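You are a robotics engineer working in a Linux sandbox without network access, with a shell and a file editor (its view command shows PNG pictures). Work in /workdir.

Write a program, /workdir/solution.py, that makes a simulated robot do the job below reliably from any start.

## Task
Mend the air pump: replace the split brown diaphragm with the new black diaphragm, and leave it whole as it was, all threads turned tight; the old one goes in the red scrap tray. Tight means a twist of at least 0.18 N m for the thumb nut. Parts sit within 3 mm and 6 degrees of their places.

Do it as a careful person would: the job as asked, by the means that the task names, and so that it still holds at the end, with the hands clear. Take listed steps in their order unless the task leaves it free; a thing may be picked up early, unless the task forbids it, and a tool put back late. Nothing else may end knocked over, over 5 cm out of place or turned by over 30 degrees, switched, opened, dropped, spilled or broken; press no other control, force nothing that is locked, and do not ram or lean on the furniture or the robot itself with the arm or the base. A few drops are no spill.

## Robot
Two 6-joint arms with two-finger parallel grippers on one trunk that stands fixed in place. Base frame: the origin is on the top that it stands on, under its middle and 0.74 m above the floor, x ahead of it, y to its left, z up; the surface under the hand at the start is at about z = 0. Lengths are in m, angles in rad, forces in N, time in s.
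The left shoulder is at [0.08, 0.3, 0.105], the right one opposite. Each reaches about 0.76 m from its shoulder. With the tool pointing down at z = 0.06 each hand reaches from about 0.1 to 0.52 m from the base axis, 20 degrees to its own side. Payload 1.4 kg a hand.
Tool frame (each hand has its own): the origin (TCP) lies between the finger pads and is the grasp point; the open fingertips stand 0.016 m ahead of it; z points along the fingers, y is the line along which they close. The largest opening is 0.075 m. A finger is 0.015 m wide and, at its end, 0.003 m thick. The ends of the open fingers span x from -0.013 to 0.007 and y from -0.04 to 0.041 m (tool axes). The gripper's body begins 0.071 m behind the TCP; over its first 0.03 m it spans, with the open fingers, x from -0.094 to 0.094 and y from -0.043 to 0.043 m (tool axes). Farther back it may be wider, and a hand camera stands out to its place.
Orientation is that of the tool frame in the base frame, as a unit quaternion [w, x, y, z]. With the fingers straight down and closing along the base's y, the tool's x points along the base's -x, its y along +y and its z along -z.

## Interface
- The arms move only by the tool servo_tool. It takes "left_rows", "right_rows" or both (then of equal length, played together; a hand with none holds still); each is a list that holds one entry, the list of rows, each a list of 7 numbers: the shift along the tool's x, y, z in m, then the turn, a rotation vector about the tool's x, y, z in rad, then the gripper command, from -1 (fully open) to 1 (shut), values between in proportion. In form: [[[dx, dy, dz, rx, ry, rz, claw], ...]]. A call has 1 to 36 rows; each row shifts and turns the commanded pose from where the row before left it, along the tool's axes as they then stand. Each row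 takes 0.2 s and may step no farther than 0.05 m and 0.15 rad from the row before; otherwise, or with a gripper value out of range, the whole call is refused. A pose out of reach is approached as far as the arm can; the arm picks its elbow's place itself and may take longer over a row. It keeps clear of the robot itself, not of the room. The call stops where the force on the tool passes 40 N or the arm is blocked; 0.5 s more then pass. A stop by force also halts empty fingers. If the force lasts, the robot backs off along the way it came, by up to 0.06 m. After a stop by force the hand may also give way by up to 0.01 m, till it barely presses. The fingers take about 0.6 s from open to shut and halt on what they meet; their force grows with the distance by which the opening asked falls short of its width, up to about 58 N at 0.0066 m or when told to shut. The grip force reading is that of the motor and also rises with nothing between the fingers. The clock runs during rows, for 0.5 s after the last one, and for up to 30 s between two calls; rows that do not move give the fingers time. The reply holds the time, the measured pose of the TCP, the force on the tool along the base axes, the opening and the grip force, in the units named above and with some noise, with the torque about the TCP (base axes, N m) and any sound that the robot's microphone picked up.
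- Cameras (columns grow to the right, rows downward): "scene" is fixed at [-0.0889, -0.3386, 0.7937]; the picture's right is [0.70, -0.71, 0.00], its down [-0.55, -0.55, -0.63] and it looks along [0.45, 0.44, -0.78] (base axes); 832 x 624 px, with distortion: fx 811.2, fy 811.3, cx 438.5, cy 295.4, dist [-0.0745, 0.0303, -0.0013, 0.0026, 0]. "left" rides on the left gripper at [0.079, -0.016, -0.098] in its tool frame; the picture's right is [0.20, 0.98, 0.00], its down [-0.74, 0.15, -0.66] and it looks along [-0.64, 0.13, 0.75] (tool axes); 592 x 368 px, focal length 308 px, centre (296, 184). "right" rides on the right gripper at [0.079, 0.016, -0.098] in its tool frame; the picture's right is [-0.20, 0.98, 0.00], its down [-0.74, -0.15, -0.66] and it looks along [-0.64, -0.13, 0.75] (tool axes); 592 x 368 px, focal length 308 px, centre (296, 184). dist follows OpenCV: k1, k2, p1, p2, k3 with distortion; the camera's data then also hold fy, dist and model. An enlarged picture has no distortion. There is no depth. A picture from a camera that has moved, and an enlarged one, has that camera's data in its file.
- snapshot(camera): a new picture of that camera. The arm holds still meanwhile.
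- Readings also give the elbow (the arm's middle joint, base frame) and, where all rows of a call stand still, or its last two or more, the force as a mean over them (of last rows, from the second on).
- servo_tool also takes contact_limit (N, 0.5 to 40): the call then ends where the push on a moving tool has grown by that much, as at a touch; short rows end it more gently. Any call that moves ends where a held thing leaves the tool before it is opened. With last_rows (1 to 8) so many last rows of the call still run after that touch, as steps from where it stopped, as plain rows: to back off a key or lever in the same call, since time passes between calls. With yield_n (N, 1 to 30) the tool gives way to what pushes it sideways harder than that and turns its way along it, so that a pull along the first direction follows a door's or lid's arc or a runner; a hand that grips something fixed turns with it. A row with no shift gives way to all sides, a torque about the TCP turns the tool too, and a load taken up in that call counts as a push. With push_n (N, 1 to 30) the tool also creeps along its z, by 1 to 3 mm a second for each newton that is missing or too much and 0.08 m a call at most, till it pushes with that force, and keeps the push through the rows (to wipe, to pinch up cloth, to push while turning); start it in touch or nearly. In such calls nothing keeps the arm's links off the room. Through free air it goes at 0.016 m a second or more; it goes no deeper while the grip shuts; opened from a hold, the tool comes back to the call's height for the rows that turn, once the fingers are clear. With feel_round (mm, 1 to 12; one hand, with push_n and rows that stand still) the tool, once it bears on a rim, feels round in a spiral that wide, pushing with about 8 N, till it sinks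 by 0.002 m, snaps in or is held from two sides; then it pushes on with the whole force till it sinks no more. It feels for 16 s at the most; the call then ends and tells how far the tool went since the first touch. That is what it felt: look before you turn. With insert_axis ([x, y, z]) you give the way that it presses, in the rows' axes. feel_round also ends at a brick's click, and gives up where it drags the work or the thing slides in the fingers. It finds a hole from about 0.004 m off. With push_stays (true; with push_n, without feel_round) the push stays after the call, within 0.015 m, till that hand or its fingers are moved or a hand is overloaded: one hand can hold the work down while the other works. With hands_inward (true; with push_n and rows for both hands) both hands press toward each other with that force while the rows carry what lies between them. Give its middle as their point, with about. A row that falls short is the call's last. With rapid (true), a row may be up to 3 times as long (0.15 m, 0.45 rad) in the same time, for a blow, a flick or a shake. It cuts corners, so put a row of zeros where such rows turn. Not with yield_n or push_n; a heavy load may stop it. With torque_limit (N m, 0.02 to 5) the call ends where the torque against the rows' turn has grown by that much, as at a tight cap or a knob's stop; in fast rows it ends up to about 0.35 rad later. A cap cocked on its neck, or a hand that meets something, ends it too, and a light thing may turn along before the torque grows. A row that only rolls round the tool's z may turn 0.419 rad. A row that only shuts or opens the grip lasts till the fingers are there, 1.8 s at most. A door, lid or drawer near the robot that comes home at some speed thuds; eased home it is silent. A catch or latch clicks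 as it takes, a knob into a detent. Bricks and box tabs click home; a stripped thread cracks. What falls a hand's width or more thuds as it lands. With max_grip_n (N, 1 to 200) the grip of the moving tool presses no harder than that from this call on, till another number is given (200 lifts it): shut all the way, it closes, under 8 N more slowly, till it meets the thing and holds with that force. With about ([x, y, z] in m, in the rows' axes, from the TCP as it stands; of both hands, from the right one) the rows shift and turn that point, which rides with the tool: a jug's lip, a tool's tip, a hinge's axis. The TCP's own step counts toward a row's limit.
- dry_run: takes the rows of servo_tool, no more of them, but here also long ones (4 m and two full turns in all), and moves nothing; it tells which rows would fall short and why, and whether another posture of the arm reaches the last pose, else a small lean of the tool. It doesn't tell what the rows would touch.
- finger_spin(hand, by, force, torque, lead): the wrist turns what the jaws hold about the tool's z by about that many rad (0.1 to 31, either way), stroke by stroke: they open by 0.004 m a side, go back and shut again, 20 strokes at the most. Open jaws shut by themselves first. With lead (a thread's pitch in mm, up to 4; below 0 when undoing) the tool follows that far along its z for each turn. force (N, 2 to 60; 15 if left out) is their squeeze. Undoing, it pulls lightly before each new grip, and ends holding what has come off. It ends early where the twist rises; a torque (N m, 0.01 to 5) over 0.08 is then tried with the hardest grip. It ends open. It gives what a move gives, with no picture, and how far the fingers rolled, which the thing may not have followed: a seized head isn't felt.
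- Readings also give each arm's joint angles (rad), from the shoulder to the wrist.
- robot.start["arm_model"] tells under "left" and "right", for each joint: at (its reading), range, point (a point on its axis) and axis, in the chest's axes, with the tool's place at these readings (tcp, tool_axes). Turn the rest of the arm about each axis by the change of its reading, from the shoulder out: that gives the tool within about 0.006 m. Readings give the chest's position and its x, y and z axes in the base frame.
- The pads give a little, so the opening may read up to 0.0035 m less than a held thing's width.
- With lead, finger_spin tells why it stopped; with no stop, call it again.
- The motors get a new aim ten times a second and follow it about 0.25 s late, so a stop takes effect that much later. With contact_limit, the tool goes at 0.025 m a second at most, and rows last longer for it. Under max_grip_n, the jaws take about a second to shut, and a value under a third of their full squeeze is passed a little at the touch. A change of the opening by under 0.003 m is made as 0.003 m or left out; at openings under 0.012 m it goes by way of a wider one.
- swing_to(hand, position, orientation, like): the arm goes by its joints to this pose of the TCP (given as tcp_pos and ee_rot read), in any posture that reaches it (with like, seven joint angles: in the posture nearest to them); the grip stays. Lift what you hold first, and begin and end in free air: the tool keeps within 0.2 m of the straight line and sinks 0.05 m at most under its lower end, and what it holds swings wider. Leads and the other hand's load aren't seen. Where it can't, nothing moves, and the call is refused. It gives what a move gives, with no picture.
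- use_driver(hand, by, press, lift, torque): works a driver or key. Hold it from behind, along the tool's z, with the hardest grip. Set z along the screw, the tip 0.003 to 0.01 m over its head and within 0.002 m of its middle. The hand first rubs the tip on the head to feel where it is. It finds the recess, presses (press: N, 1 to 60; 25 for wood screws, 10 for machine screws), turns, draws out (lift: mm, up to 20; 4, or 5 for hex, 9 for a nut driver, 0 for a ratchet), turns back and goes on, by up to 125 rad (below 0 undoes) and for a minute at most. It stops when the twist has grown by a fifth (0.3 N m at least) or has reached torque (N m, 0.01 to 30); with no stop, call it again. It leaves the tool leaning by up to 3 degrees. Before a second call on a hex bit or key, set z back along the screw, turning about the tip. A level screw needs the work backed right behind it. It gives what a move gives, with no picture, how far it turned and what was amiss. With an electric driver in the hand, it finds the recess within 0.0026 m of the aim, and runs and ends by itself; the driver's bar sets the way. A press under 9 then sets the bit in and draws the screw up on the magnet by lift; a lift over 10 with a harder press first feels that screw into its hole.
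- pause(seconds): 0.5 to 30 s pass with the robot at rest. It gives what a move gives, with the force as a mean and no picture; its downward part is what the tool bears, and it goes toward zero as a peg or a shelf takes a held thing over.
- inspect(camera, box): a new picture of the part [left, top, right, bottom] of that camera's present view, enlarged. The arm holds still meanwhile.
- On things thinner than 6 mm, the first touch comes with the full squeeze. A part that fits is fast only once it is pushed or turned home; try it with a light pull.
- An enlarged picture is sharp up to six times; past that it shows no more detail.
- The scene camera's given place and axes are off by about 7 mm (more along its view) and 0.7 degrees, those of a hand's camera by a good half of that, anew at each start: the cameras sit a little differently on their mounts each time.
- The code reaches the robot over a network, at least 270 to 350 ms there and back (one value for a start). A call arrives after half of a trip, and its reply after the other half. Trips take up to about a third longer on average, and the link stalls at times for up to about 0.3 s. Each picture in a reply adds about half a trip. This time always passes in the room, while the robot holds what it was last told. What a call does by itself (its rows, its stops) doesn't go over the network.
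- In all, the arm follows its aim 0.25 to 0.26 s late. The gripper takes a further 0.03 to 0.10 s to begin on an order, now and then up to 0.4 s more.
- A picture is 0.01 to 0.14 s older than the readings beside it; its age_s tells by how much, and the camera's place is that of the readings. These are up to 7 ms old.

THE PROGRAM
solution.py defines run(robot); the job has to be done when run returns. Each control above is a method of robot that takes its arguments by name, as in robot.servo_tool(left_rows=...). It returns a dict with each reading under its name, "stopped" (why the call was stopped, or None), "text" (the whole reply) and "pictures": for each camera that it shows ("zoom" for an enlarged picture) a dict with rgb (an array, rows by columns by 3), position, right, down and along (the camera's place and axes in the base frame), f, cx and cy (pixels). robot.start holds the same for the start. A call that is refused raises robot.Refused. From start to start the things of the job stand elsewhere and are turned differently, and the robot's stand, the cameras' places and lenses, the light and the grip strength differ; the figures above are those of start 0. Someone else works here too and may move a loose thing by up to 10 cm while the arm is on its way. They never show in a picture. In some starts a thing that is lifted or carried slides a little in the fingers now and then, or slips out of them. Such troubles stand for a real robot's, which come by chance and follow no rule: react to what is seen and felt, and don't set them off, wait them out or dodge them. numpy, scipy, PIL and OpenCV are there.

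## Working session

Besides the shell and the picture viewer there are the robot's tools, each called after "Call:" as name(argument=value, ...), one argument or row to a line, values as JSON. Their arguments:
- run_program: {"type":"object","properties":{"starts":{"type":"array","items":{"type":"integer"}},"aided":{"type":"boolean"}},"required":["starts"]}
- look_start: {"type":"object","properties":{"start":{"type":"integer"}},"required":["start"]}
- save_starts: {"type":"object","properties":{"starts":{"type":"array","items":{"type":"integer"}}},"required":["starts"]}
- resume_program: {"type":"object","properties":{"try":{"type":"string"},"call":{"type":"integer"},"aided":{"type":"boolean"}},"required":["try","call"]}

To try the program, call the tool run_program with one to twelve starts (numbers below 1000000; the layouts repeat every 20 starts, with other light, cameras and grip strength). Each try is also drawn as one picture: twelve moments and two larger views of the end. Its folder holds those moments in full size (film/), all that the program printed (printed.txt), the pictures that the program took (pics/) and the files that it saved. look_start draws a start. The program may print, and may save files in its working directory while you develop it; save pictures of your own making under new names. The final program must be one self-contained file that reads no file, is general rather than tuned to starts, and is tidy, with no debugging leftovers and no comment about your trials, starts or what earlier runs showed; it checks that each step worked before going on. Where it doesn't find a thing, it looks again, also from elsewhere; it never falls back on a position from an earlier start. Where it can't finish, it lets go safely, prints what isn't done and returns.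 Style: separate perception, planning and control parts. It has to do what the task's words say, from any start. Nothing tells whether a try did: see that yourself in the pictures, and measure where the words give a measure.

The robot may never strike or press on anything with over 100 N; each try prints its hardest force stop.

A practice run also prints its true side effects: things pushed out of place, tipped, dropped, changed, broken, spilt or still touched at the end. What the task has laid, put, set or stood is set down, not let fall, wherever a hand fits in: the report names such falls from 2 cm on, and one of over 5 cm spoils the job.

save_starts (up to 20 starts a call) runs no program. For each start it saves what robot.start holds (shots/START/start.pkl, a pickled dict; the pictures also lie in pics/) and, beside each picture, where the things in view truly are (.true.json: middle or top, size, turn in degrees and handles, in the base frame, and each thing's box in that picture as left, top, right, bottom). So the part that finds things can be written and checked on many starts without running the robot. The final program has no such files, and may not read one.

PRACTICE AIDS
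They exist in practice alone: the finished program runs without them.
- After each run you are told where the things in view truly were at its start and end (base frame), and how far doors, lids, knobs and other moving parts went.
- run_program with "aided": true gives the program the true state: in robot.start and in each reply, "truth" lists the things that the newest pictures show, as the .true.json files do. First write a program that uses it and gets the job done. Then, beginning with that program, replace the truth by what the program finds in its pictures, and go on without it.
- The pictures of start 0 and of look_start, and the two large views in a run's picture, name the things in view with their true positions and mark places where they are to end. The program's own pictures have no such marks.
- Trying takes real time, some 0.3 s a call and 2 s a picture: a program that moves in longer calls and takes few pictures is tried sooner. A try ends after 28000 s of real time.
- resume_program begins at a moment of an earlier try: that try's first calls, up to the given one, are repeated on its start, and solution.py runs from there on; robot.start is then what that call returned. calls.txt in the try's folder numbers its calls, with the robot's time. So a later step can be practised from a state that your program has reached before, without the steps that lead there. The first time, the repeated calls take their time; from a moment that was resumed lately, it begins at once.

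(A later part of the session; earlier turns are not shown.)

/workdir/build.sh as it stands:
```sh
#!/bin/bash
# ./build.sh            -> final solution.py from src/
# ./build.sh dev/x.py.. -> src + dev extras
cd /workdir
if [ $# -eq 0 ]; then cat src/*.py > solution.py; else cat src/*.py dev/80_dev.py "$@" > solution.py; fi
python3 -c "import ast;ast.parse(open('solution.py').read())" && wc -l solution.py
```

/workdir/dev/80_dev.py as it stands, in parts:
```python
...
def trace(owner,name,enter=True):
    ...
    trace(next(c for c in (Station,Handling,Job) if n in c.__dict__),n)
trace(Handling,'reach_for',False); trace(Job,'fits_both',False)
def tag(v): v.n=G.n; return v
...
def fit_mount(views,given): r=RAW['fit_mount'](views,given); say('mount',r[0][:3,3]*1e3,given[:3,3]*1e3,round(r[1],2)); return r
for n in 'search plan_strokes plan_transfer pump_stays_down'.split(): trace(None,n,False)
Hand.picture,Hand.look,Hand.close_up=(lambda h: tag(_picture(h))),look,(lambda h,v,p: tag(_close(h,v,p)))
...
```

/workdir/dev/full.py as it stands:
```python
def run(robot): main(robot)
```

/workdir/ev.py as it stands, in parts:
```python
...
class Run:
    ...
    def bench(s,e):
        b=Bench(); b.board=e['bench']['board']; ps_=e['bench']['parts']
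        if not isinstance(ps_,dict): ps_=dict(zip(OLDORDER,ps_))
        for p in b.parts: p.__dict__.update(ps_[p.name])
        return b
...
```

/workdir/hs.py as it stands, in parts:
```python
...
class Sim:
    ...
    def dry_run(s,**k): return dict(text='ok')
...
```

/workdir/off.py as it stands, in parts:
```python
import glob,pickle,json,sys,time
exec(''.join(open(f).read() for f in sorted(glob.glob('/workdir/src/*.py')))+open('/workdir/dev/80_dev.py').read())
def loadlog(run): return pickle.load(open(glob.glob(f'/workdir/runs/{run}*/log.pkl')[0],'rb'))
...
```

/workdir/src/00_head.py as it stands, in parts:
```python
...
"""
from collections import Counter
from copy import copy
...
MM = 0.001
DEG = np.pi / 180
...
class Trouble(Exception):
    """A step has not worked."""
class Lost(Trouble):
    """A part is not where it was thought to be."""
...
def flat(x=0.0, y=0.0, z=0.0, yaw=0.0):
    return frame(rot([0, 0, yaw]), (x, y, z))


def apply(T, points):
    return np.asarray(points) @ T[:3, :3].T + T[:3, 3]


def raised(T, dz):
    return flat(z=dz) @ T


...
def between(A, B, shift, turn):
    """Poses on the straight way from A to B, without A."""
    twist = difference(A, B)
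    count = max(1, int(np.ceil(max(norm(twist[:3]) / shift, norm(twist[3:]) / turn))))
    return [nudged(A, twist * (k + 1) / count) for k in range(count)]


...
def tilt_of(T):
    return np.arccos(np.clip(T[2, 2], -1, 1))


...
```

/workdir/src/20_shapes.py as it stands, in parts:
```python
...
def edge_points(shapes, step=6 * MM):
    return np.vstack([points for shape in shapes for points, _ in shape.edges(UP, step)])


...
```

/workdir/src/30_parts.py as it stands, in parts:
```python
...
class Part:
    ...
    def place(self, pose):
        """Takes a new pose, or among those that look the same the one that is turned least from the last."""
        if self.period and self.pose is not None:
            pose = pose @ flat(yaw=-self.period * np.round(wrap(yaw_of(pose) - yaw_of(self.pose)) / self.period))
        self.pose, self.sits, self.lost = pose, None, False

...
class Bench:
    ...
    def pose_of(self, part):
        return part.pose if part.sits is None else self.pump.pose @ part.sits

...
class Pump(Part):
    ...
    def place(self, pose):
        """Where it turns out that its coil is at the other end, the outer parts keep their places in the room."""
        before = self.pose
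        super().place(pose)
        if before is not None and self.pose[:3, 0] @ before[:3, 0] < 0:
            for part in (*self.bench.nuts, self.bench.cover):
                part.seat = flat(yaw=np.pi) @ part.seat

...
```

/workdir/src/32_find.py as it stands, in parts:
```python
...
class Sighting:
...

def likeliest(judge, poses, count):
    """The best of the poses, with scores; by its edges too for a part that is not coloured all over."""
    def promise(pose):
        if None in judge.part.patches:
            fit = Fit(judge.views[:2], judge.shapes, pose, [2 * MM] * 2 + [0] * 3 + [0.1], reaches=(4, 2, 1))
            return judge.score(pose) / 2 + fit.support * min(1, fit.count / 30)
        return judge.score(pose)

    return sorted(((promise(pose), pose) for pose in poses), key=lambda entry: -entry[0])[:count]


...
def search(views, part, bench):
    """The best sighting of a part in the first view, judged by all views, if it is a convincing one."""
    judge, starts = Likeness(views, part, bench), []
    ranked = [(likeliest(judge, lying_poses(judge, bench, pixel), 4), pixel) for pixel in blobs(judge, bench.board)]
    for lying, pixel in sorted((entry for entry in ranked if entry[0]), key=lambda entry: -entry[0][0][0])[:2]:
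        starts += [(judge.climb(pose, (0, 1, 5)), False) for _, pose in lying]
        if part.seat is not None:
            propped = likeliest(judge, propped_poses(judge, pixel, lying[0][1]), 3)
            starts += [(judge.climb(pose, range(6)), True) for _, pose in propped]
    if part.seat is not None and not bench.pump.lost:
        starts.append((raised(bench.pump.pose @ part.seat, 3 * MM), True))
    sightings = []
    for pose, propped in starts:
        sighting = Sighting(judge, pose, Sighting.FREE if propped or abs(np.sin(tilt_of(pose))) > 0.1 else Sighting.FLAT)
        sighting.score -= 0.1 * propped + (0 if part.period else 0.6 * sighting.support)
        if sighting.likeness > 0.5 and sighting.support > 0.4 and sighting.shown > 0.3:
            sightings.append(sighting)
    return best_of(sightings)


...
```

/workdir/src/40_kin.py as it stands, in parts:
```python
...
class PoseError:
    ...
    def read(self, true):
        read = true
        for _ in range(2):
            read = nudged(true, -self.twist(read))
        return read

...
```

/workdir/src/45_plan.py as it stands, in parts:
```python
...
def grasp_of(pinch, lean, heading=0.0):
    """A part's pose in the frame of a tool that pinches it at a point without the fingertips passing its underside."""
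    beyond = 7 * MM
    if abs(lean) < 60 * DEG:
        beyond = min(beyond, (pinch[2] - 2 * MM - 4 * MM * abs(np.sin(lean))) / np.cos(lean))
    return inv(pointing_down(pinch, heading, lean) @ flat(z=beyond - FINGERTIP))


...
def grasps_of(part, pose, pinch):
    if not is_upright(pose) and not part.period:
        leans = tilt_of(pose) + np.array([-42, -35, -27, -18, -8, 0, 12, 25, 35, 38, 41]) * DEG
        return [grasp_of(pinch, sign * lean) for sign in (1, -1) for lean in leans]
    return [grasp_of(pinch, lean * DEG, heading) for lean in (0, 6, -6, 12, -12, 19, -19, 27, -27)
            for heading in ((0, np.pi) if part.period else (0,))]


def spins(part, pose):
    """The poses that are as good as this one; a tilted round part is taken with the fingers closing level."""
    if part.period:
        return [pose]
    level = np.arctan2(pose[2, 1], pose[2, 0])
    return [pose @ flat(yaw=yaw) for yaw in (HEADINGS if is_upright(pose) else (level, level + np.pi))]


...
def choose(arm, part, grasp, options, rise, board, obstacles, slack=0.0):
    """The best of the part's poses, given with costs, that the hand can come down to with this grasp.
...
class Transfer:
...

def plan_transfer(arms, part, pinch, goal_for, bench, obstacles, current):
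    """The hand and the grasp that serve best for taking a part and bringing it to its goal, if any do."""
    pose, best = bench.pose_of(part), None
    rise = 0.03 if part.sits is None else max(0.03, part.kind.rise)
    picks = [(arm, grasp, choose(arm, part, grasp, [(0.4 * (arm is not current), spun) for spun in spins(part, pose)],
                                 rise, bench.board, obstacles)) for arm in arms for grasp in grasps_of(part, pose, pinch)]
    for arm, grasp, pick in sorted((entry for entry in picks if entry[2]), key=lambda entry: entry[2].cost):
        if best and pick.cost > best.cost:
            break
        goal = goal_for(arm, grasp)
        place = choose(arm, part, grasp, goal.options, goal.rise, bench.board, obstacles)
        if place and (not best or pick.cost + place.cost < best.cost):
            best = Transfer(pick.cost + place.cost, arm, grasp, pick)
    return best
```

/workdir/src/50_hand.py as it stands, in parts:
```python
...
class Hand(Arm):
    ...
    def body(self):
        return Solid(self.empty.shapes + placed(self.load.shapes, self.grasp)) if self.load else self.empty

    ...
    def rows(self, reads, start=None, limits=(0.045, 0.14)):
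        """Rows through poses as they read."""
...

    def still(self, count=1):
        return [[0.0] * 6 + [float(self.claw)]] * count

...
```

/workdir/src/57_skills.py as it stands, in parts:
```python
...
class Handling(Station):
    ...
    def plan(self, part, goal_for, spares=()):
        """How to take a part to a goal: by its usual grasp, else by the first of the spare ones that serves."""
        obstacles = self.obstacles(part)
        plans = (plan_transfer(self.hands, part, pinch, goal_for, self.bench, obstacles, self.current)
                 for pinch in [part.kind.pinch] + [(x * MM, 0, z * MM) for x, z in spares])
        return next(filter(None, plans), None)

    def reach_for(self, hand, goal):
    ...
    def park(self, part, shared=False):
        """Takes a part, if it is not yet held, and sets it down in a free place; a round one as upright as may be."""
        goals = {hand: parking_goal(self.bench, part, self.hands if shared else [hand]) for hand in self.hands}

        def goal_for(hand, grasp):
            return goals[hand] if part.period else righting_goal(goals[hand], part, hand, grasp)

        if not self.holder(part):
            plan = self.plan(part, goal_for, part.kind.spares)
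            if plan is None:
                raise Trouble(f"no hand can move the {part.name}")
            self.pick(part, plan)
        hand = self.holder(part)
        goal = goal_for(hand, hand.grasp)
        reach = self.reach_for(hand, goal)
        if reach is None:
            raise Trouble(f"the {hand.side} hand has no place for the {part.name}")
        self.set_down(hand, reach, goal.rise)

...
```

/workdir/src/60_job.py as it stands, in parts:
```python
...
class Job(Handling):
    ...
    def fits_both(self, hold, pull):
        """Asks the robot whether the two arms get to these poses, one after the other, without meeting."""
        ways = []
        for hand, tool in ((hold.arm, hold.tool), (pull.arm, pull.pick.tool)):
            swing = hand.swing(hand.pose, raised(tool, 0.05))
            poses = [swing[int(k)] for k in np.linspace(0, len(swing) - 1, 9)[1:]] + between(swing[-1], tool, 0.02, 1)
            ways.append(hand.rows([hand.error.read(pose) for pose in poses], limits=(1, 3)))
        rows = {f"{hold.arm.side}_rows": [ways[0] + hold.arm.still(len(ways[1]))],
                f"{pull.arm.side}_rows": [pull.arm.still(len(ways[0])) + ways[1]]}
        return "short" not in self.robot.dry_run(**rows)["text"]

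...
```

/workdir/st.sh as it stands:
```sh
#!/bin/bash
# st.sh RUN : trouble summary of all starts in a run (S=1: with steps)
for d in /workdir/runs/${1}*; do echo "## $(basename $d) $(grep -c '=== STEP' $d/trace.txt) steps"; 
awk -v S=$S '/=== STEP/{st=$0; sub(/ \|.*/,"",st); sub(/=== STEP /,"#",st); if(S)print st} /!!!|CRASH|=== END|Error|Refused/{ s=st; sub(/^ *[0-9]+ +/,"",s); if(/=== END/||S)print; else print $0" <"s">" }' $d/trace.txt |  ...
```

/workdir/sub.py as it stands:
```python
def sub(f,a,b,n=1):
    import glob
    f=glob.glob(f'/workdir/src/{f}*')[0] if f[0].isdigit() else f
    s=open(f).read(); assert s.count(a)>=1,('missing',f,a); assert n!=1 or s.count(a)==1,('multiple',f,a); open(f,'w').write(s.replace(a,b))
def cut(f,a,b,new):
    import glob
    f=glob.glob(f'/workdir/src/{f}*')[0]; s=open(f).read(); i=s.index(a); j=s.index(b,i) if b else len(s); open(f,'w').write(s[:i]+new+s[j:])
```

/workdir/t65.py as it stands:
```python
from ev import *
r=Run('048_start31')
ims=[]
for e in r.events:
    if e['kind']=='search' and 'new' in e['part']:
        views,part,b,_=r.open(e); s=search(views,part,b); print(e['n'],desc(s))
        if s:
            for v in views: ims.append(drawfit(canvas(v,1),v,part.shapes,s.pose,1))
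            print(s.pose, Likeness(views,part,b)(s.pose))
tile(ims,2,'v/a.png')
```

View /workdir/v/a.png

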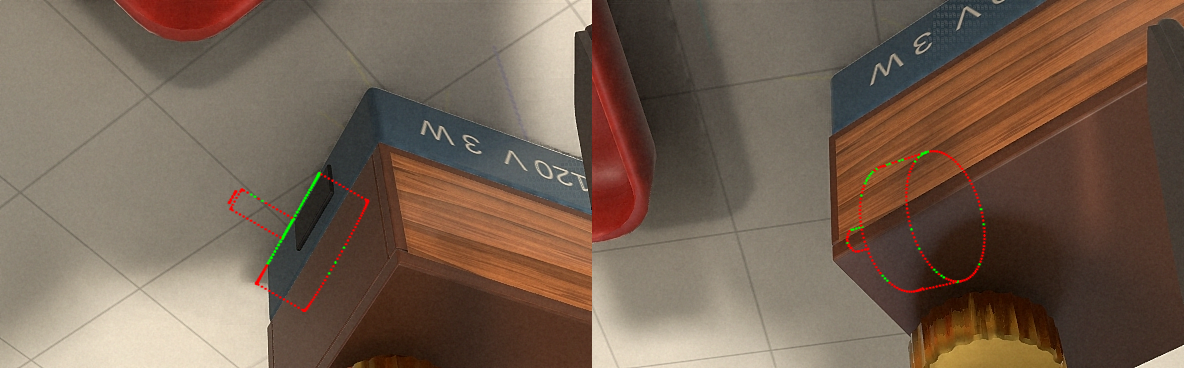

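```bash
cd /workdir && cat src/47_two.py | head -60 && cat sub.py && cat hs.py
```

```text
# ======================================================================================
# Planning: turning a nut, and holding the pump down while the other hand pulls
# ======================================================================================

@dataclass
class Strokes:
    """A grasp on a nut, and the headings between which the hand can turn it."""
    cost: float
    arm: Arm
    grasp: np.ndarray
    low: float
    high: float

    def tool(self, pose, heading):
        return flat(*pose[:3, 3], heading) @ inv(self.grasp)

    def heading(self, tool):
        middle = (self.low + self.high) / 2
        return middle + wrap(yaw_of(tool @ self.grasp) - middle)


def plan_strokes(arms, nut, bench, obstacles, current):
    seat, plans = bench.pump.pose @ nut.seat, []
    for arm, lean in product(arms, np.array([0, 4, 8, 12, 17, 22]) * DEG):
        body, grasp = gripper(arm.side, int((nut.kind.width + PLAY) / MM)), grasp_of(nut.kind.pinch, lean)

        def serves(heading):
            tool = flat(*seat[:3, 3], heading) @ inv(grasp)
            return min(arm.room(tool), arm.room(raised(tool, 0.025))) > 0 and headroom(body, tool, obstacles) > -1 * MM

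        headings = arm.azimuth(seat[:3, 3]) + np.arange(-100, 101, 10) * DEG
        run = max((list(run) for good, run in groupby(headings, serves) if good), key=len, default=[])
        if len(run) > 8:
            cost = lean / (10 * DEG) + (21 - len(run)) / 4 + 0.4 * (arm is not current)
            plans.append(Strokes(cost, arm, grasp, run[0], run[-1]))
    if not plans:
        raise Trouble(f"no hand can turn the {nut.name}")
    return min(plans, key=lambda plan: plan.cost)


PRESS_SPOTS = (12, 0, 22), (12, -13, 22), (12, 13, 22), (37, 0, 34), (-33, -18, 22), (-33, 18, 22)
PUMP_WEIGHT = 5.0


@dataclass
class Hold:
    """Shut fingertips on the chassis at a spot, given in the pump's frame."""
    arm: Arm
    spot: np.ndarray
    tool: np.ndarray

    @property
    def cost(self):
        return self.press_for(16) / 4 + np.arccos(-self.tool[2, 2]) / (30 * DEG)

    @cached_property
    def solid(self):
        return Solid(placed(gripper(self.arm.side, 0).shapes, self.tool), 0.012)
def sub(f,a,b,n=1):
    import glob
    f=glob.glob(f'/workdir/src/{f}*')[0] if f[0].isdigit() else f
    s=open(f).read(); assert s.count(a)>=1,('missing',f,a); assert n!=1 or s.count(a)==1,('multiple',f,a); open(f,'w').write(s.replace(a,b))
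def cut(f,a,b,new):
    import glob
    f=glob.glob(f'/workdir/src/{f}*')[0]; s=open(f).read(); i=s.index(a); j=s.index(b,i) if b else len(s); open(f,'w').write(s[:i]+new+s[j:])
# offline kinematic harness: python3 hs.py [-v] layouts...   (vision stubbed, belief == truth)
import os; os.environ['OMP_NUM_THREADS']='1'
import glob,pickle,json,sys,time,traceback,types
exec(''.join(open(f).read() for f in sorted(glob.glob('/workdir/src/*.py'))))
np.set_printoptions(precision=2,suppress=True,linewidth=200)
V='-v' in sys.argv
def things(s):
    d={}
    for k in (s%20+40,s%20+20,s):
      for c in('left','right','scene'):
        for t in json.load(open(f'/workdir/shots/{k}/pics/000_{c}.true.json'))['things']: d[t['name']]=t
    return d
def ypr(T): return np.round(Rotation.from_matrix(T[:3,:3]@np.diag([-1.,1,-1])).as_euler('ZYX',degrees=True)).astype(int)
def ps(T): return f"({T[0,3]*1e3:.0f},{T[1,3]*1e3:.0f},{T[2,3]*1e3:.0f})y{yaw_of(T)/DEG:.0f}t{tilt_of(T)/DEG:.0f}"
class Sim:
    class Refused(Exception): pass
    def __init__(s,start):
        s.start=start; s.state={k:v for k,v in start.items() if k!='pictures'}; s.n=0; s.log=[]; s.job=None; s.near=9; s.pulling=False
    def note(s,*a):
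        s.log.append(' '.join(map(str,a)))
        if V: _print(s.n,*a)
    def dry_run(s,**k): return dict(text='ok')
    def servo_tool(s,**k):
        s.n+=1; side='left' if 'left_rows' in k else 'right'; h=s.job.hands[side=='right']; rows=k[side+'_rows'][0]
        T=h.read if h.aim is None else None; text=''
        if 'rapid' not in k: assert all(norm(r[:3])<=.05 and norm(r[3:6])<=.15 for r in rows)
        if h.aim is None:
            for r in rows:
                T=T@frame(rot(r[3:6]),r[:3]); room=h.kinematics.inverse(T)[1]
                if room<-.09: s.note('!short',side,ps(T),round(room,2)); break
            x,y,z,w=Rotation.from_matrix(T[:3,:3]).as_quat(); s.state[side+'_ee_rot']=[w,x,y,z]; s.state[side+'_tcp_pos']=list(T[:3,3])
        else: text='heard: pop snap'
        g=rows[-1][6]; gap=.0375*(1-g)
        if g==1:
            b=s.job.bench
            for p in b.parts[2:]:
                if p is h.load or not p.lost and norm(apply(inv(h.pose)@b.pose_of(p),p.kind.pinch)[1:]-[0,.009])<.016 and abs(apply(inv(h.pose)@b.pose_of(p),p.kind.pinch)[0])<(.07 if p.period else .015) and not(p.sits is not None and b.pump.closed and p in(b.lever,b.old,b.new)): gap=p.kind.width
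        s.state[side+'_finger_gap']=gap; s.state[side+'_wrist_torque']=[0,0,.5 if h.aim is not None else 0]
        return dict(s.state,stopped=None,text=text)
def fakeview(h):
    v=types.SimpleNamespace(tool=h.pose,pose=h.pose@h.mount); v.eye=v.pose[:3,3]
    if h.load: h.load.pose=h.pose@h.grasp
    h.robot.n+=1; return v
Hand.look=lambda h,b:fakeview(h); Hand.close_up=lambda h,v,p:v; Hand.picture=fakeview
def _cal(s,h):
    s.use(h); s.travel(h,survey_poses(h)[0],.02); h.calibrated=True
Station.calibrate=_cal
class Sighting:
    def __init__(s,judge,guess,*a): s.pose=guess; s.good=True; s.score=1; s.found=50
def search(views,part,bench): return Sighting(None,part.pose)
sight_again=search
def leads(view,part,bench): return [(1,apply(part.pose,part.kind.pinch))]
def sight_seated(views,part,bench): return Sighting(None,bench.pump.pose@part.sits)
def sight_held(views,part,tool,*a): return Sighting(None,tool)
def sight_stud(views,nut,bench): return nut.seat
def pump_stays_down(*a): return True
def intruder(*a): return None
class Likeness:
    def __init__(s,views,*a): s.views=views
    def __call__(s,pose): return 1,np.ones(1)
def _unscrew(s,nut):
    nut.sits=raised(nut.seat,THREAD)
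    for hand,plan in islice(s.strokes(nut,False),1):
        s.robot.note('strokes',hand.side,round((plan.high-plan.low)/DEG),'lean',round(np.arccos(-plan.grasp[2,2])/DEG))
        s.grip(hand,nut,30); hand.turn(s.bench.pose_of(nut)[:3,3],plan.high-plan.low); s.lift_nut(hand,nut)
Job.unscrew=_unscrew
def _fit(s,nut):
    if nut.sits is None: s.start_nut(nut)
    for hand,plan in islice(s.strokes(nut,True),1):
        s.grip(hand,nut,30); hand.turn(s.bench.pose_of(nut)[:3,3],plan.low-plan.high); hand.open(.041); hand.move(raised(hand.pose,.025)); nut.sits=nut.seat; s.tight.add(nut)
Job.fit_nut=_fit
def wrapm(cls,name,before=None,after=None):
    f=getattr(cls,name)
    def g(s,*a,**k):
        if before: before(s,*a)
        r=f(s,*a,**k)
        if after: after(s,*a)
        return r
    setattr(cls,name,g)
wrapm(Handling,'pick',lambda s,p,plan:s.robot.note('pick',p.name,plan.arm.side[0],ps(plan.pick.pose),ypr(plan.pick.tool)))
def settle(s,p):
    if not p.period and p.pose is not None and not is_upright(p.pose):
        t=tilt_of(p.pose); yaw=np.arctan2(p.pose[1,2],p.pose[0,2]); lv=s.bench.levels(p.pose[None,:3,3],p)[0]
        p.pose=flat(*p.pose[:2,3],lv,yaw)@p.resting(0 if t<(55 if p.kind is not NUT else 35)*DEG else 131*DEG if t>105*DEG else np.pi/2)
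wrapm(Handling,'set_down',lambda s,h,r,rise:s.robot.note('down',h.load.name,ps(r.pose),ypr(r.tool)))
wrapm(Station,'forget',settle)
wrapm(Handling,'engage',lambda s,h,p,r:s.robot.note('engage',p.name,h.side[0],ypr(r.tool)))
wrapm(Job,'hold_down',lambda s,h:s.robot.note('hold',h.arm.side[0],h.spot*1e3,ypr(h.tool)))
wrapm(Job,'do',lambda s,step:V and _print('==',step.name))
_print=print
def print(*a,**k):
    SIM.note('!',*a)
def world(s):
    global SIM
    d=things(s); SIM=sim=Sim(pickle.load(open(f'/workdir/shots/{s}/start.pkl','rb'))); job=sim.job=Job(sim)
    b=d['grey project board']; bench=job.bench; bench.board=flat(*b['centre'][:2],0,b['yaw']*DEG); c=d['air pump chassis']; bench.pump.pose=flat(*c['centre'][:2],.009,c['yaw']*DEG)
    t=d.get('red scrap tray'); bench.tray.pose=flat(*t['centre'][:2],.009,t['yaw']*DEG) if t else bench.board@flat(.215,-.06,.009)
    n=d.get('new black diaphragm')
    if n:
        tl=n['tilt']*DEG; bench.new.pose=flat(*n['centre'][:2],.009 if tl==0 else 0,{5:np.pi,6:np.pi,13:-176*DEG,11:-167*DEG}.get(s%20,n['yaw']*DEG))@bench.new.resting(tl)
    else: bench.new.pose=bench.board@flat(-.2,-.08,.009)
    for p in bench.parts: p.lost=False
    return sim,job
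def play(s,prepare=None):
    sim,job=world(s); t=time.time()
    if prepare: prepare(job)
    job.work(); undone=job.steps(); job.finish(); bad=[l for l in sim.log if l[0]=='!']
    _print(s,'FAIL '+undone[0].name if undone else 'ok',f'{time.time()-t:.0f}s picks',sum(l.startswith('pick') for l in sim.log),f'{len(bad)} {bad[:2]}' if bad else '',flush=True)
    return sim,job
if sys.argv[0].endswith('hs.py'):
    for s in [int(a) for a in sys.argv[1:] if a!='-v']: play(s)
```

```bash
cd /workdir && python3 - <<'E'
from sub import *
cut('45','def plan_transfer(',None,'''def plan_transfers(arms, part, pinch, goal_for, bench, obstacles, current):
    """The hands and grasps that serve for taking a part and bringing it to its goal, the best first."""
    poses, transfers = spins(part, bench.pose_of(part)), []
    rise = 0.03 if part.sits is None else max(0.03, part.kind.rise)
    picks = [(arm, grasp, choose(arm, part, grasp, [(0.4 * (arm is not current), pose) for pose in poses],
                                 rise, bench.board, obstacles))
             for arm in arms for grasp in grasps_of(part, poses[0], pinch)]
    for arm, grasp, pick in sorted((entry for entry in picks if entry[2]), key=lambda entry: entry[2].cost):
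        while transfers and transfers[0].cost < pick.cost:
            yield transfers.pop(0)
        goal = goal_for(arm, grasp)
        if place := choose(arm, part, grasp, goal.options, goal.rise, bench.board, obstacles):
            insort(transfers, Transfer(pick.cost + place.cost, arm, grasp, pick), key=lambda plan: plan.cost)
    yield from transfers
''')
sub('00','from collections import Counter','from bisect import insort\nfrom collections import Counter')
sub('45','''        leans = tilt_of(pose) + np.array([-42, -35, -27, -18, -8, 0, 12, 25, 35, 38, 41]) * DEG
        return [grasp_of(pinch, sign * lean) for sign in (1, -1) for lean in leans]
''','''        leans = tilt_of(pose) + np.array([-42, -35, -27, -18, -8, 0, 12, 25, 30, 35, 38, 41]) * DEG
        return [flat(yaw=roll * DEG) @ grasp_of(pinch, sign * lean) for sign in (1, -1) for lean in leans
                for roll in ((0, -25, 25) if lean > 155 * DEG else (0,))]
''')
sub('57','''        plans = (plan_transfer(self.hands, part, pinch, goal_for, self.bench, obstacles, self.current)
                 for pinch in [part.kind.pinch] + [(x * MM, 0, z * MM) for x, z in spares])
        return next(filter(None, plans), None)
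''','''        plans = (plan for pinch in [part.kind.pinch] + [(x * MM, 0, z * MM) for x, z in spares]
                 for plan in plan_transfers(self.hands, part, pinch, goal_for, self.bench, obstacles, self.current))
        return next((plan for plan in islice(plans, 40) if not plan.arm.is_barred_from(plan.pick.tool)), None)
''')
sub('57','''raise Trouble(f"no hand can move the {part.name}")''','''raise Lost(part, "seems to lie where no hand can move it")''')
sub('50','''    def still(self, count=1):''','''    def way_to(self, tool):
        """Long rows, for a dry run, that swing over a pose and come down to it."""
        swing = self.swing(self.pose, raised(tool, 0.05))
        poses = [swing[int(k)] for k in np.linspace(0, len(swing) - 1, 9)[1:]] + between(swing[-1], tool, 0.02, 1)
        return self.rows([self.error.read(pose) for pose in poses], limits=(1, 3))

    def is_barred_from(self, tool):
        """Asks the robot whether it would keep the hand from a pose, so as to stay clear of its own body."""
        return "robot's body" in self.robot.dry_run(**{f"{self.side}_rows": [self.way_to(tool)]})["text"]

    def still(self, count=1):''')
cut('60','        ways = []\n','        rows = {f"{hold','''        ways = hold.arm.way_to(hold.tool), pull.arm.way_to(pull.pick.tool)
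''')
sub('32','''def likeliest(''','''def is_buried(judge, pose):
    """Whether the part, at this pose, would be sunk into something else."""
    points = apply(pose, edge_points(judge.shapes))
    depths = [(shape.offsets - points @ shape.normals.T).min(1) for shape in judge.others if shape.normals is not None]
    return bool(depths) and (np.max(depths, 0) > 3 * MM).mean() > 0.1


def likeliest(''')
sub('32','''    return sorted(((promise(pose), pose) for pose in poses), key=lambda entry: -entry[0])[:count]
''','''    ranked = sorted(((promise(pose), pose) for pose in poses), key=lambda entry: -entry[0])
    return list(islice((entry for entry in ranked if not is_buried(judge, entry[1])), count))
''')
sub('32','''sighting.shown > 0.3:''','''sighting.shown > 0.3 and not is_buried(judge, sighting.pose):''')
sub('dev/80_dev.py',"'search plan_strokes plan_transfer pump_stays_down'","'search plan_strokes pump_stays_down'")
sub('dev/80_dev.py',"trace(Handling,'reach_for',False)","trace(Handling,'plan',False); trace(Handling,'reach_for',False)")
E
python3 -V; python3 t65.py; python3 hs.py -v 13 | head -30; python3 hs.py 11 5 0
```

```text
Python 3.13.15
38 None
38 None
44 None
44 None
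== find the board with the left hand
== find the board with the right hand
== stand the new diaphragm in a free place
4 pick new diaphragm l (144,306,18)y-176t131 [32 27 14]
16 down new diaphragm (261,224,27)y-123t121 [88 36 20]
== stand the new diaphragm in a free place
28 pick new diaphragm r (261,224,27)y-123t131 [ 57 -35   0]
40 down new diaphragm (352,-142,21)y-63t56 [-63  40   0]
== stand the new diaphragm in a free place
56 pick new diaphragm l (352,-142,23)y-126t90 [-63 -42   0]
67 down new diaphragm (315,191,11)y57t8 [57 40  0]
== take off the thumb nut 1
85 strokes left 200 lean 0
90 down thumb nut 1 (234,225,9)y-63t0 [-63   0   0]
== take off the thumb nut 2
107 strokes left 200 lean 0
112 down thumb nut 2 (292,282,9)y-63t0 [-63   0   0]
== take off the cover
119 pick cover l (232,58,31)y-112t0 [-112    0    0]
130 down cover (402,276,9)y-93t0 [-93   0   0]
== take off the lever
141 pick lever l (233,61,47)y-112t0 [-112    0    0]
152 down lever (268,344,9)y27t0 [27  0  0]
== put the old diaphragm in the scrap tray
162 hold r [37.  0. 34.] [28 14 65]
188 down old diaphragm (239,-111,16)y42t0 [42  0  0]
== fit the new diaphragm
195 pick new diaphragm l (315,191,11)y-123t8 [-123    2    0]
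206 engage new diaphragm l [-112   -6    0]
== fit the lever
11 ok 53s picks 9 
5 ok 32s picks 8 
0 ok 29s picks 7 Traceback (most recent call last):
  File "/workdir/t65.py", line 10, in <module>
    tile(ims,2,'v/a.png')
    ~~~~^^^^^^^^^^^^^^^^^
  File "<string>", line 14, in tile
ValueError: max() iterable argument is empty
```

```bash
cd /workdir; python3 lint.py; ./build.sh dev/full.py
```

```text
unused globals []
unused attrs []
unknown attrs []
lines 2485 over 120: 25
2611 solution.py
```

Call:
run_program(
  starts=[31,33,25,20,27,38],
  aided=true,
)

```text
start 31: the program ran to its end; ended at 4315 s after 1809 calls; force stops 0; side effects: none; picture: runs/050_start31/film.png
truly, at the start (base frame, m): air pump chassis middle [0.327, -0.166, 0.043], turned -62.0 degrees; air pump cover middle [0.327, -0.166, 0.049], turned -62.0 degrees; thumb nut middle [0.296, -0.108, 0.075], turned -62.0 degrees; thumb nut middle [0.358, -0.224, 0.075], turned -62.0 degrees; orange towel middle [0.439, 0.369, 0.022], its own corners [[0.529, 0.38, 0.003], [0.446, 0.469, 0.003], [0.355, 0.48, 0.022], [0.358, 0.241, 0.005]], 30% lying open; red scrap tray middle [0.315, -0.331, 0.02], turned -89.0 degrees; grey project board middle [0.37, -0.115, 0.005], turned -89.0 degrees; air pump leaflet middle [0.642, -0.058, 0.133], turned -91.0 degrees
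truly, at the end (base frame, m): air pump chassis middle [0.329, -0.165, 0.043], turned -64.0 degrees; magnet arm middle [0.329, -0.163, 0.053], turned -63.0 degrees; air pump cover middle [0.33, -0.166, 0.049], turned -64.0 degrees; thumb nut middle [0.429, -0.295, 0.017], turned 167.0 degrees; thumb nut middle [0.359, -0.224, 0.075], turned 131.0 degrees; split brown diaphragm middle [0.317, -0.332, 0.026], turned 92.0 degrees; scrap top [0.315, -0.331, 0.013], turned -89.0 degrees; red scrap tray middle [0.315, -0.331, 0.02], turned -89.0 degrees; orange towel middle [0.439, 0.369, 0.022], its own corners [[0.529, 0.38, 0.003], [0.446, 0.469, 0.003], [0.355, 0.48, 0.022], [0.358, 0.241, 0.005]], 30% lying open; grey project board middle [0.371, -0.116, 0.005], turned -89.0 degrees; folded teal t-shirt middle [0.179, -0.869, 0.029], turned -89.0 degrees; folded teal t-shirt middle [0.196, -0.864, 0.009], turned -91.0 degrees

start 33: the program ran to its end; ended at 1779 s after 602 calls; force stops 0; side effects: none; picture: runs/050_start33/film.png
truly, at the start (base frame, m): air pump chassis middle [0.232, 0.058, 0.043], turned -112.0 degrees; air pump cover middle [0.232, 0.058, 0.049], turned -112.0 degrees; new black diaphragm middle [0.144, 0.306, 0.01], turned -122.0 degrees; thumb nut middle [0.256, 0.119, 0.075], turned -112.0 degrees; thumb nut middle [0.207, -0.003, 0.075], turned -112.0 degrees; scrap top [0.239, -0.111, 0.013], turned -93.0 degrees; grey project board middle [0.31, 0.101, 0.005], turned -93.0 degrees; air pump leaflet middle [0.585, 0.1, 0.133], turned -90.0 degrees; red scrap tray middle [0.239, -0.111, 0.02], turned -93.0 degrees; orange towel middle [0.389, 0.569, 0.022], its own corners [[0.479, 0.58, 0.003],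 [0.396, 0.669, 0.003], [0.305, 0.68, 0.022], [0.308, 0.441, 0.005]], 30% lying open; cream laundry basket middle [0.54, -0.635, 0.045], turned 90.0 degrees; teal t-shirt middle [0.544, -0.658, 0.046], its own corners (two of the hem, then the upper outer ends) [[0.662, -0.655, 0.007], [0.533, -0.676, 0.005], [0.63, -0.528, 0.006], [0.622, -0.722, 0.005]], the middle of its top edge [0.428, -0.627, 0.007], 13% lying open
truly, at the end (base frame, m): air pump chassis middle [0.232, 0.058, 0.043], turned -112.0 degrees; air pump cover middle [0.232, 0.058, 0.049], turned -112.0 degrees; new black diaphragm middle [0.339, -0.118, 0.019], turned 95.0 degrees; thumb nut middle [0.256, 0.119, 0.075], turned -112.0 degrees; thumb nut middle [0.207, -0.003, 0.075], turned -112.0 degrees; orange towel middle [0.389, 0.569, 0.022], its own corners [[0.479, 0.58, 0.003], [0.396, 0.669, 0.003], [0.305, 0.68, 0.022], [0.308, 0.441, 0.005]], 30% lying open; folded teal t-shirt middle [0.129, -0.669, 0.029], turned -89.0 degrees; folded teal t-shirt middle [0.146, -0.664, 0.009], turned -91.0 degrees; red scrap tray middle [0.239, -0.111, 0.02], turned -93.0 degrees; cream laundry basket middle [0.54, -0.635, 0.045], turned 90.0 degrees; grey project board middle [0.31, 0.101, 0.005], turned -93.0 degrees; teal t-shirt middle [0.544, -0.658, 0.046], its own corners (two of the hem, then the upper outer ends) [[0.662, -0.655, 0.007], [0.533, -0.676, 0.005], [0.63, -0.528, 0.006], [0.622, -0.722, 0.005]], the middle of its top edge [0.428, -0.627, 0.007], 13% lying open

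start 25: the program ran to its end; ended at 1456 s after 854 calls; force stops 0; side effects: none; picture: runs/050_start25/film.png
truly, at the start (base frame, m): air pump chassis middle [0.351, 0.107, 0.043], turned -33.0 degrees; air pump cover middle [0.351, 0.107, 0.049], turned -33.0 degrees; new black diaphragm middle [0.163, 0.25, 0.018], turned 80.0 degrees; thumb nut middle [0.295, 0.143, 0.075], turned -33.0 degrees; thumb nut middle [0.406, 0.071, 0.075], turned -33.0 degrees; scrap top [0.26, -0.115, 0.013], turned -90.0 degrees; grey project board middle [0.32, 0.1, 0.005], turned -90.0 degrees; red scrap tray middle [0.26, -0.115, 0.02], turned -90.0 degrees; air pump leaflet middle [0.584, 0.097, 0.133], turned -89.0 degrees; orange towel middle [0.389, 0.569, 0.022], its own corners [[0.479, 0.58, 0.003], [0.396, 0.669, 0.003], [0.305, 0.68, 0.022], [0.308, 0.441, 0.005]], 30% lying open; cream laundry basket middle [0.54, -0.635, 0.045], turned 90.0 degrees; teal t-shirt middle [0.544, -0.658, 0.046], its own corners (two of the hem, then the upper outer ends) [[0.662, -0.655, 0.007], [0.533, -0.676, 0.005], [0.63, -0.528, 0.006], [0.622, -0.722, 0.005]], the middle of its top edge [0.428, -0.627, 0.007], 13% lying open
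truly, at the end (base frame, m): air pump chassis middle [0.359, 0.112, 0.043], turned -35.0 degrees; air pump cover middle [0.359, 0.111, 0.049], turned -35.0 degrees; thumb nut middle [0.347, 0.279, 0.017], turned -135.0 degrees; thumb nut middle [0.413, 0.074, 0.075], turned -29.0 degrees; split brown diaphragm middle [0.262, -0.115, 0.026], turned -15.0 degrees; scrap top [0.26, -0.115, 0.013], turned -90.0 degrees; orange towel middle [0.389, 0.569, 0.022], its own corners [[0.479, 0.58, 0.003], [0.396, 0.669, 0.003], [0.305, 0.68, 0.022], [0.308, 0.441, 0.005]], 30% lying open; folded teal t-shirt middle [0.129, -0.669, 0.029], turned -89.0 degrees; folded teal t-shirt middle [0.146, -0.664, 0.009], turned -91.0 degrees; red scrap tray middle [0.26, -0.115, 0.02], turned -90.0 degrees; cream laundry basket middle [0.54, -0.635, 0.045], turned 90.0 degrees; teal t-shirt middle [0.544, -0.658, 0.046], its own corners (two of the hem, then the upper outer ends) [[0.662, -0.655, 0.007], [0.533, -0.676, 0.005], [0.63, -0.528, 0.006], [0.622, -0.722, 0.005]], the middle of its top edge [0.428, -0.627, 0.007], 13% lying open; grey project board middle [0.32, 0.1, 0.005], turned -90.0 degrees

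start 20: the program ran to its end; ended at 432 s after 193 calls; force stops 0; side effects: none; picture: runs/050_start20/film.png
truly, at the start (base frame, m): air pump chassis middle [0.308, 0.07, 0.043], turned -110.0 degrees; air pump cover middle [0.308, 0.07, 0.049], turned -110.0 degrees; new black diaphragm middle [0.266, 0.217, 0.022], turned -105.0 degrees; thumb nut middle [0.33, 0.132, 0.075], turned -110.0 degrees; thumb nut middle [0.285, 0.008, 0.075], turned -110.0 degrees; red scrap tray middle [0.29, -0.181, 0.02], turned -92.0 degrees; orange towel middle [0.439, 0.519, 0.022], its own corners [[0.529, 0.53, 0.003], [0.446, 0.619, 0.003], [0.355, 0.63, 0.022], [0.358, 0.391, 0.005]], 30% lying open; grey project board middle [0.358, 0.032, 0.005], turned -92.0 degrees; air pump leaflet middle [0.638, 0.029, 0.133], turned -93.0 degrees; cream laundry basket middle [0.59, -0.685, 0.045], turned 90.0 degrees
truly, at the end (base frame, m): air pump chassis middle [0.307, 0.07, 0.043], turned -110.0 degrees; air pump cover middle [0.307, 0.07, 0.049], turned -110.0 degrees; new black diaphragm middle [0.266, 0.217, 0.022], turned -105.0 degrees; thumb nut middle [0.329, 0.132, 0.075], turned -110.0 degrees; thumb nut middle [0.232, 0.464, 0.008], turned 120.0 degrees; scrap top [0.29, -0.181, 0.013], turned -92.0 degrees; orange towel middle [0.439, 0.519, 0.022], its own corners [[0.529, 0.53, 0.003], [0.446, 0.619, 0.003], [0.355, 0.63, 0.022], [0.358, 0.391, 0.005]], 30% lying open; folded teal t-shirt middle [0.179, -0.719, 0.029], turned -89.0 degrees; folded teal t-shirt middle [0.196, -0.714, 0.009], turned -91.0 degrees; red scrap tray middle [0.29, -0.181, 0.02], turned -92.0 degrees

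start 27: the program ran to its end; ended at 1572 s after 855 calls; force stops 0; side effects: none; picture: runs/050_start27/film.png
truly, at the start (base frame, m): air pump chassis middle [0.384, 0.034, 0.043], turned -84.0 degrees; air pump cover middle [0.384, 0.034, 0.049], turned -84.0 degrees; new black diaphragm middle [0.254, 0.218, 0.022], turned -142.0 degrees; thumb nut middle [0.377, 0.1, 0.075], turned -84.0 degrees; thumb nut middle [0.391, -0.031, 0.075], turned -84.0 degrees; red scrap tray middle [0.298, -0.133, 0.02], turned 169.0 degrees; orange towel middle [0.439, 0.519, 0.022], its own corners [[0.529, 0.53, 0.003], [0.446, 0.619, 0.003], [0.355, 0.63, 0.022], [0.358, 0.391, 0.005]], 30% lying open; air pump leaflet middle [0.639, 0.131, 0.133], turned -89.0 degrees; grey project board middle [0.371, 0.024, 0.005], turned -91.0 degrees; cream laundry basket middle [0.59, -0.685, 0.045], turned 90.0 degrees
truly, at the end (base frame, m): air pump chassis middle [0.335, 0.034, 0.043], turned -124.0 degrees; air pump cover middle [0.334, 0.033, 0.049], turned -124.0 degrees; thumb nut middle [0.371, 0.088, 0.075], turned -126.0 degrees; thumb nut middle [0.298, -0.021, 0.075], turned 90.0 degrees; split brown diaphragm middle [0.299, -0.133, 0.026], turned 33.0 degrees; scrap top [0.298, -0.133, 0.013], turned 169.0 degrees; orange towel middle [0.439, 0.519, 0.022], its own corners [[0.529, 0.53, 0.003], [0.446, 0.619, 0.003], [0.355, 0.63, 0.022], [0.358, 0.391, 0.005]], 30% lying open; folded teal t-shirt middle [0.179, -0.719, 0.029], turned -89.0 degrees; folded teal t-shirt middle [0.196, -0.714, 0.009], turned -91.0 degrees; red scrap tray middle [0.298, -0.133, 0.02], turned 169.0 degrees

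start 38: the program ran to its end; ended at 1379 s after 782 calls; force stops 0; side effects: none; picture: runs/050_start38/film.png
truly, at the start (base frame, m): air pump chassis middle [0.367, 0.12, 0.043], turned -91.0 degrees; air pump cover middle [0.367, 0.12, 0.049], turned -91.0 degrees; new black diaphragm middle [0.292, 0.271, 0.022], turned -94.0 degrees; thumb nut middle [0.369, 0.186, 0.075], turned -91.0 degrees; thumb nut middle [0.365, 0.054, 0.075], turned -91.0 degrees; scrap top [0.257, -0.089, 0.013], turned 66.0 degrees; orange towel middle [0.439, 0.519, 0.022], its own corners [[0.529, 0.53, 0.003], [0.446, 0.619, 0.003], [0.355, 0.63, 0.022], [0.358, 0.391, 0.005]], 30% lying open; grey project board middle [0.37, 0.051, 0.005], turned -90.0 degrees; red scrap tray middle [0.257, -0.089, 0.02], turned 66.0 degrees; air pump leaflet middle [0.639, -0.001, 0.133], turned -89.0 degrees; cream laundry basket middle [0.59, -0.685, 0.045], turned 90.0 degrees
truly, at the end (base frame, m): air pump chassis middle [0.365, 0.12, 0.043], turned -92.0 degrees; air pump cover middle [0.366, 0.121, 0.049], turned -93.0 degrees; thumb nut middle [0.368, 0.186, 0.075], turned -94.0 degrees; thumb nut middle [0.363, 0.054, 0.075], turned 119.0 degrees; split brown diaphragm middle [0.257, -0.088, 0.026], turned 7.0 degrees; scrap top [0.257, -0.089, 0.013], turned 66.0 degrees; orange towel middle [0.439, 0.519, 0.022], its own corners [[0.529, 0.53, 0.003], [0.446, 0.619, 0.003], [0.355, 0.63, 0.022], [0.358, 0.391, 0.005]], 30% lying open; folded teal t-shirt middle [0.179, -0.719, 0.029], turned -89.0 degrees; folded teal t-shirt middle [0.196, -0.714, 0.009], turned -91.0 degrees; red scrap tray middle [0.257, -0.089, 0.02], turned 66.0 degrees
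```

```bash
cd /workdir; N=22 ./st.sh 050
```

```text
## 050_start20 17 steps
 151 new diaphragm has moved. <#5 take off thumb nut 1>
 186 there is no clear way for left hand. <#7 take off thumb nut 2>
 186 there is no clear way for left hand. <#8 take off thumb nut 2>
 186 there is no clear way for left hand. <#9 take off thumb nut 2>
 186 there is no clear way for left hand. <#10 take off thumb nut 2>
 186 there is no clear way for left hand. <#11 take off thumb nut 2>
 186 there is no clear way for left hand. <#12 take off thumb nut 2>
 186 there is no clear way for left hand. <#13 take off thumb nut 2>
 186 there is no clear way for left hand. <#14 take off thumb nut 2>
 186 there is no clear way for left hand. <#15 take off thumb nut 2>
 186 there is no clear way for left hand. <#16 take off thumb nut 2>
 186 there is no clear way for left hand. <#16 take off thumb nut 2>
 186 there is no clear way for left hand. <#16 take off thumb nut 2>
 186 there is no clear way for left hand. <#16 take off thumb nut 2>
 193 === END UNDONE take off thumb nut 2 real 484s cpu 60s sim 432s
## 050_start25 26 steps
 822 pump is not to be seen where it was. <#15 screw on and tighten thumb nut 2>
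 835 left hand was held up (it fell short). <#17 screw on and tighten thumb nut 2>
 836 left hand was held up (it fell short). <#18 screw on and tighten thumb nut 2>
 837 left hand was held up (it fell short). <#19 screw on and tighten thumb nut 2>
 838 left hand was held up (it fell short). <#20 screw on and tighten thumb nut 2>
 839 left hand was held up (it fell short). <#21 screw on and tighten thumb nut 2>
 840 left hand was held up (it fell short). <#22 screw on and tighten thumb nut 2>
 841 left hand was held up (it fell short). <#23 screw on and tighten thumb nut 2>
 842 left hand was held up (it fell short). <#24 screw on and tighten thumb nut 2>
 843 left hand was held up (it fell short). <#25 screw on and tighten thumb nut 2>
 844 left hand was held up (it fell short). <#25 screw on and tighten thumb nut 2>
 854 === END UNDONE screw on and tighten thumb nut 2 real 1672s cpu 111s sim 1456s
## 050_start27 19 steps
 378 old diaphragm does not come off. <#9 put old diaphragm in scrap tray>
 835 pump is not to be seen where it was. <#16 check work>
 855 === END DONE real 1784s cpu 145s sim 1572s
## 050_start31 42 steps
 83 left hand does not get to its place. <#5 stand new diaphragm in a free place>
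 91 new diaphragm is not to be seen where it was. <#6 take off thumb nut 1>
 241 new diaphragm cannot be found. <#7 find new diaphragm>
 388 new diaphragm cannot be found. <#8 find new diaphragm>
 422 new diaphragm seems to lie where no hand can move it. <#10 stand new diaphragm in a free place>
 572 new diaphragm cannot be found. <#11 find new diaphragm>
 612 new diaphragm seems to lie where no hand can move it. <#13 stand new diaphragm in a free place>
 723 new diaphragm is not to be seen where it was. <#15 stand new diaphragm in a free place>
 822 new diaphragm seems to lie where no hand can move it. <#17 stand new diaphragm in a free place>
 834 new diaphragm is not to be seen where it was. <#19 stand new diaphragm in a free place>
1475 thumb nut 2 is not to be seen where it was. <#31 screw on and tighten thumb nut 2>
1531 thumb nut 2 does not go onto its pins. <#33 screw on and tighten thumb nut 2>
1565 thumb nut 2 does not go onto its pins. <#34 screw on and tighten thumb nut 2>
1597 thumb nut 2 does not go onto its pins. <#35 screw on and tighten thumb nut 2>
1628 thumb nut 2 does not go onto its pins. <#36 screw on and tighten thumb nut 2>
1662 thumb nut 2 does not go onto its pins. <#37 screw on and tighten thumb nut 2>
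1698 thumb nut 2 does not go onto its pins. <#38 screw on and tighten thumb nut 2>
1731 thumb nut 2 does not go onto its pins. <#39 screw on and tighten thumb nut 2>
1765 thumb nut 2 does not go onto its pins. <#40 screw on and tighten thumb nut 2>
1799 thumb nut 2 does not go onto its pins. <#41 screw on and tighten thumb nut 2>
1809 === END UNDONE screw on and tighten thumb nut 2 real 4594s cpu 759s sim 4314s
## 050_start33 21 steps
 40 new diaphragm seems to lie where no hand can move it. <#5 stand new diaphragm in a free place>
 252 new diaphragm seems to lie where no hand can move it. <#10 stand new diaphragm in a free place>
 277 new diaphragm is not to be seen where it was. <#12 stand new diaphragm in a free place>
 295 new diaphragm is not to be seen where it was. <#14 stand new diaphragm in a free place>
 439 left hand was held up (it fell short). <#17 stand new diaphragm in a free place>
 593 new diaphragm cannot be found. <#18 find new diaphragm>
 601 there is no clear way for right hand. <#20 stand new diaphragm in a free place>
 602 === END UNDONE stand new diaphragm in a free place real 1688s cpu 430s sim 1779s
## 050_start38 17 steps
 324 lever has moved. <#8 take off lever>
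 782 === END DONE real 1540s cpu 128s sim 1379s
```

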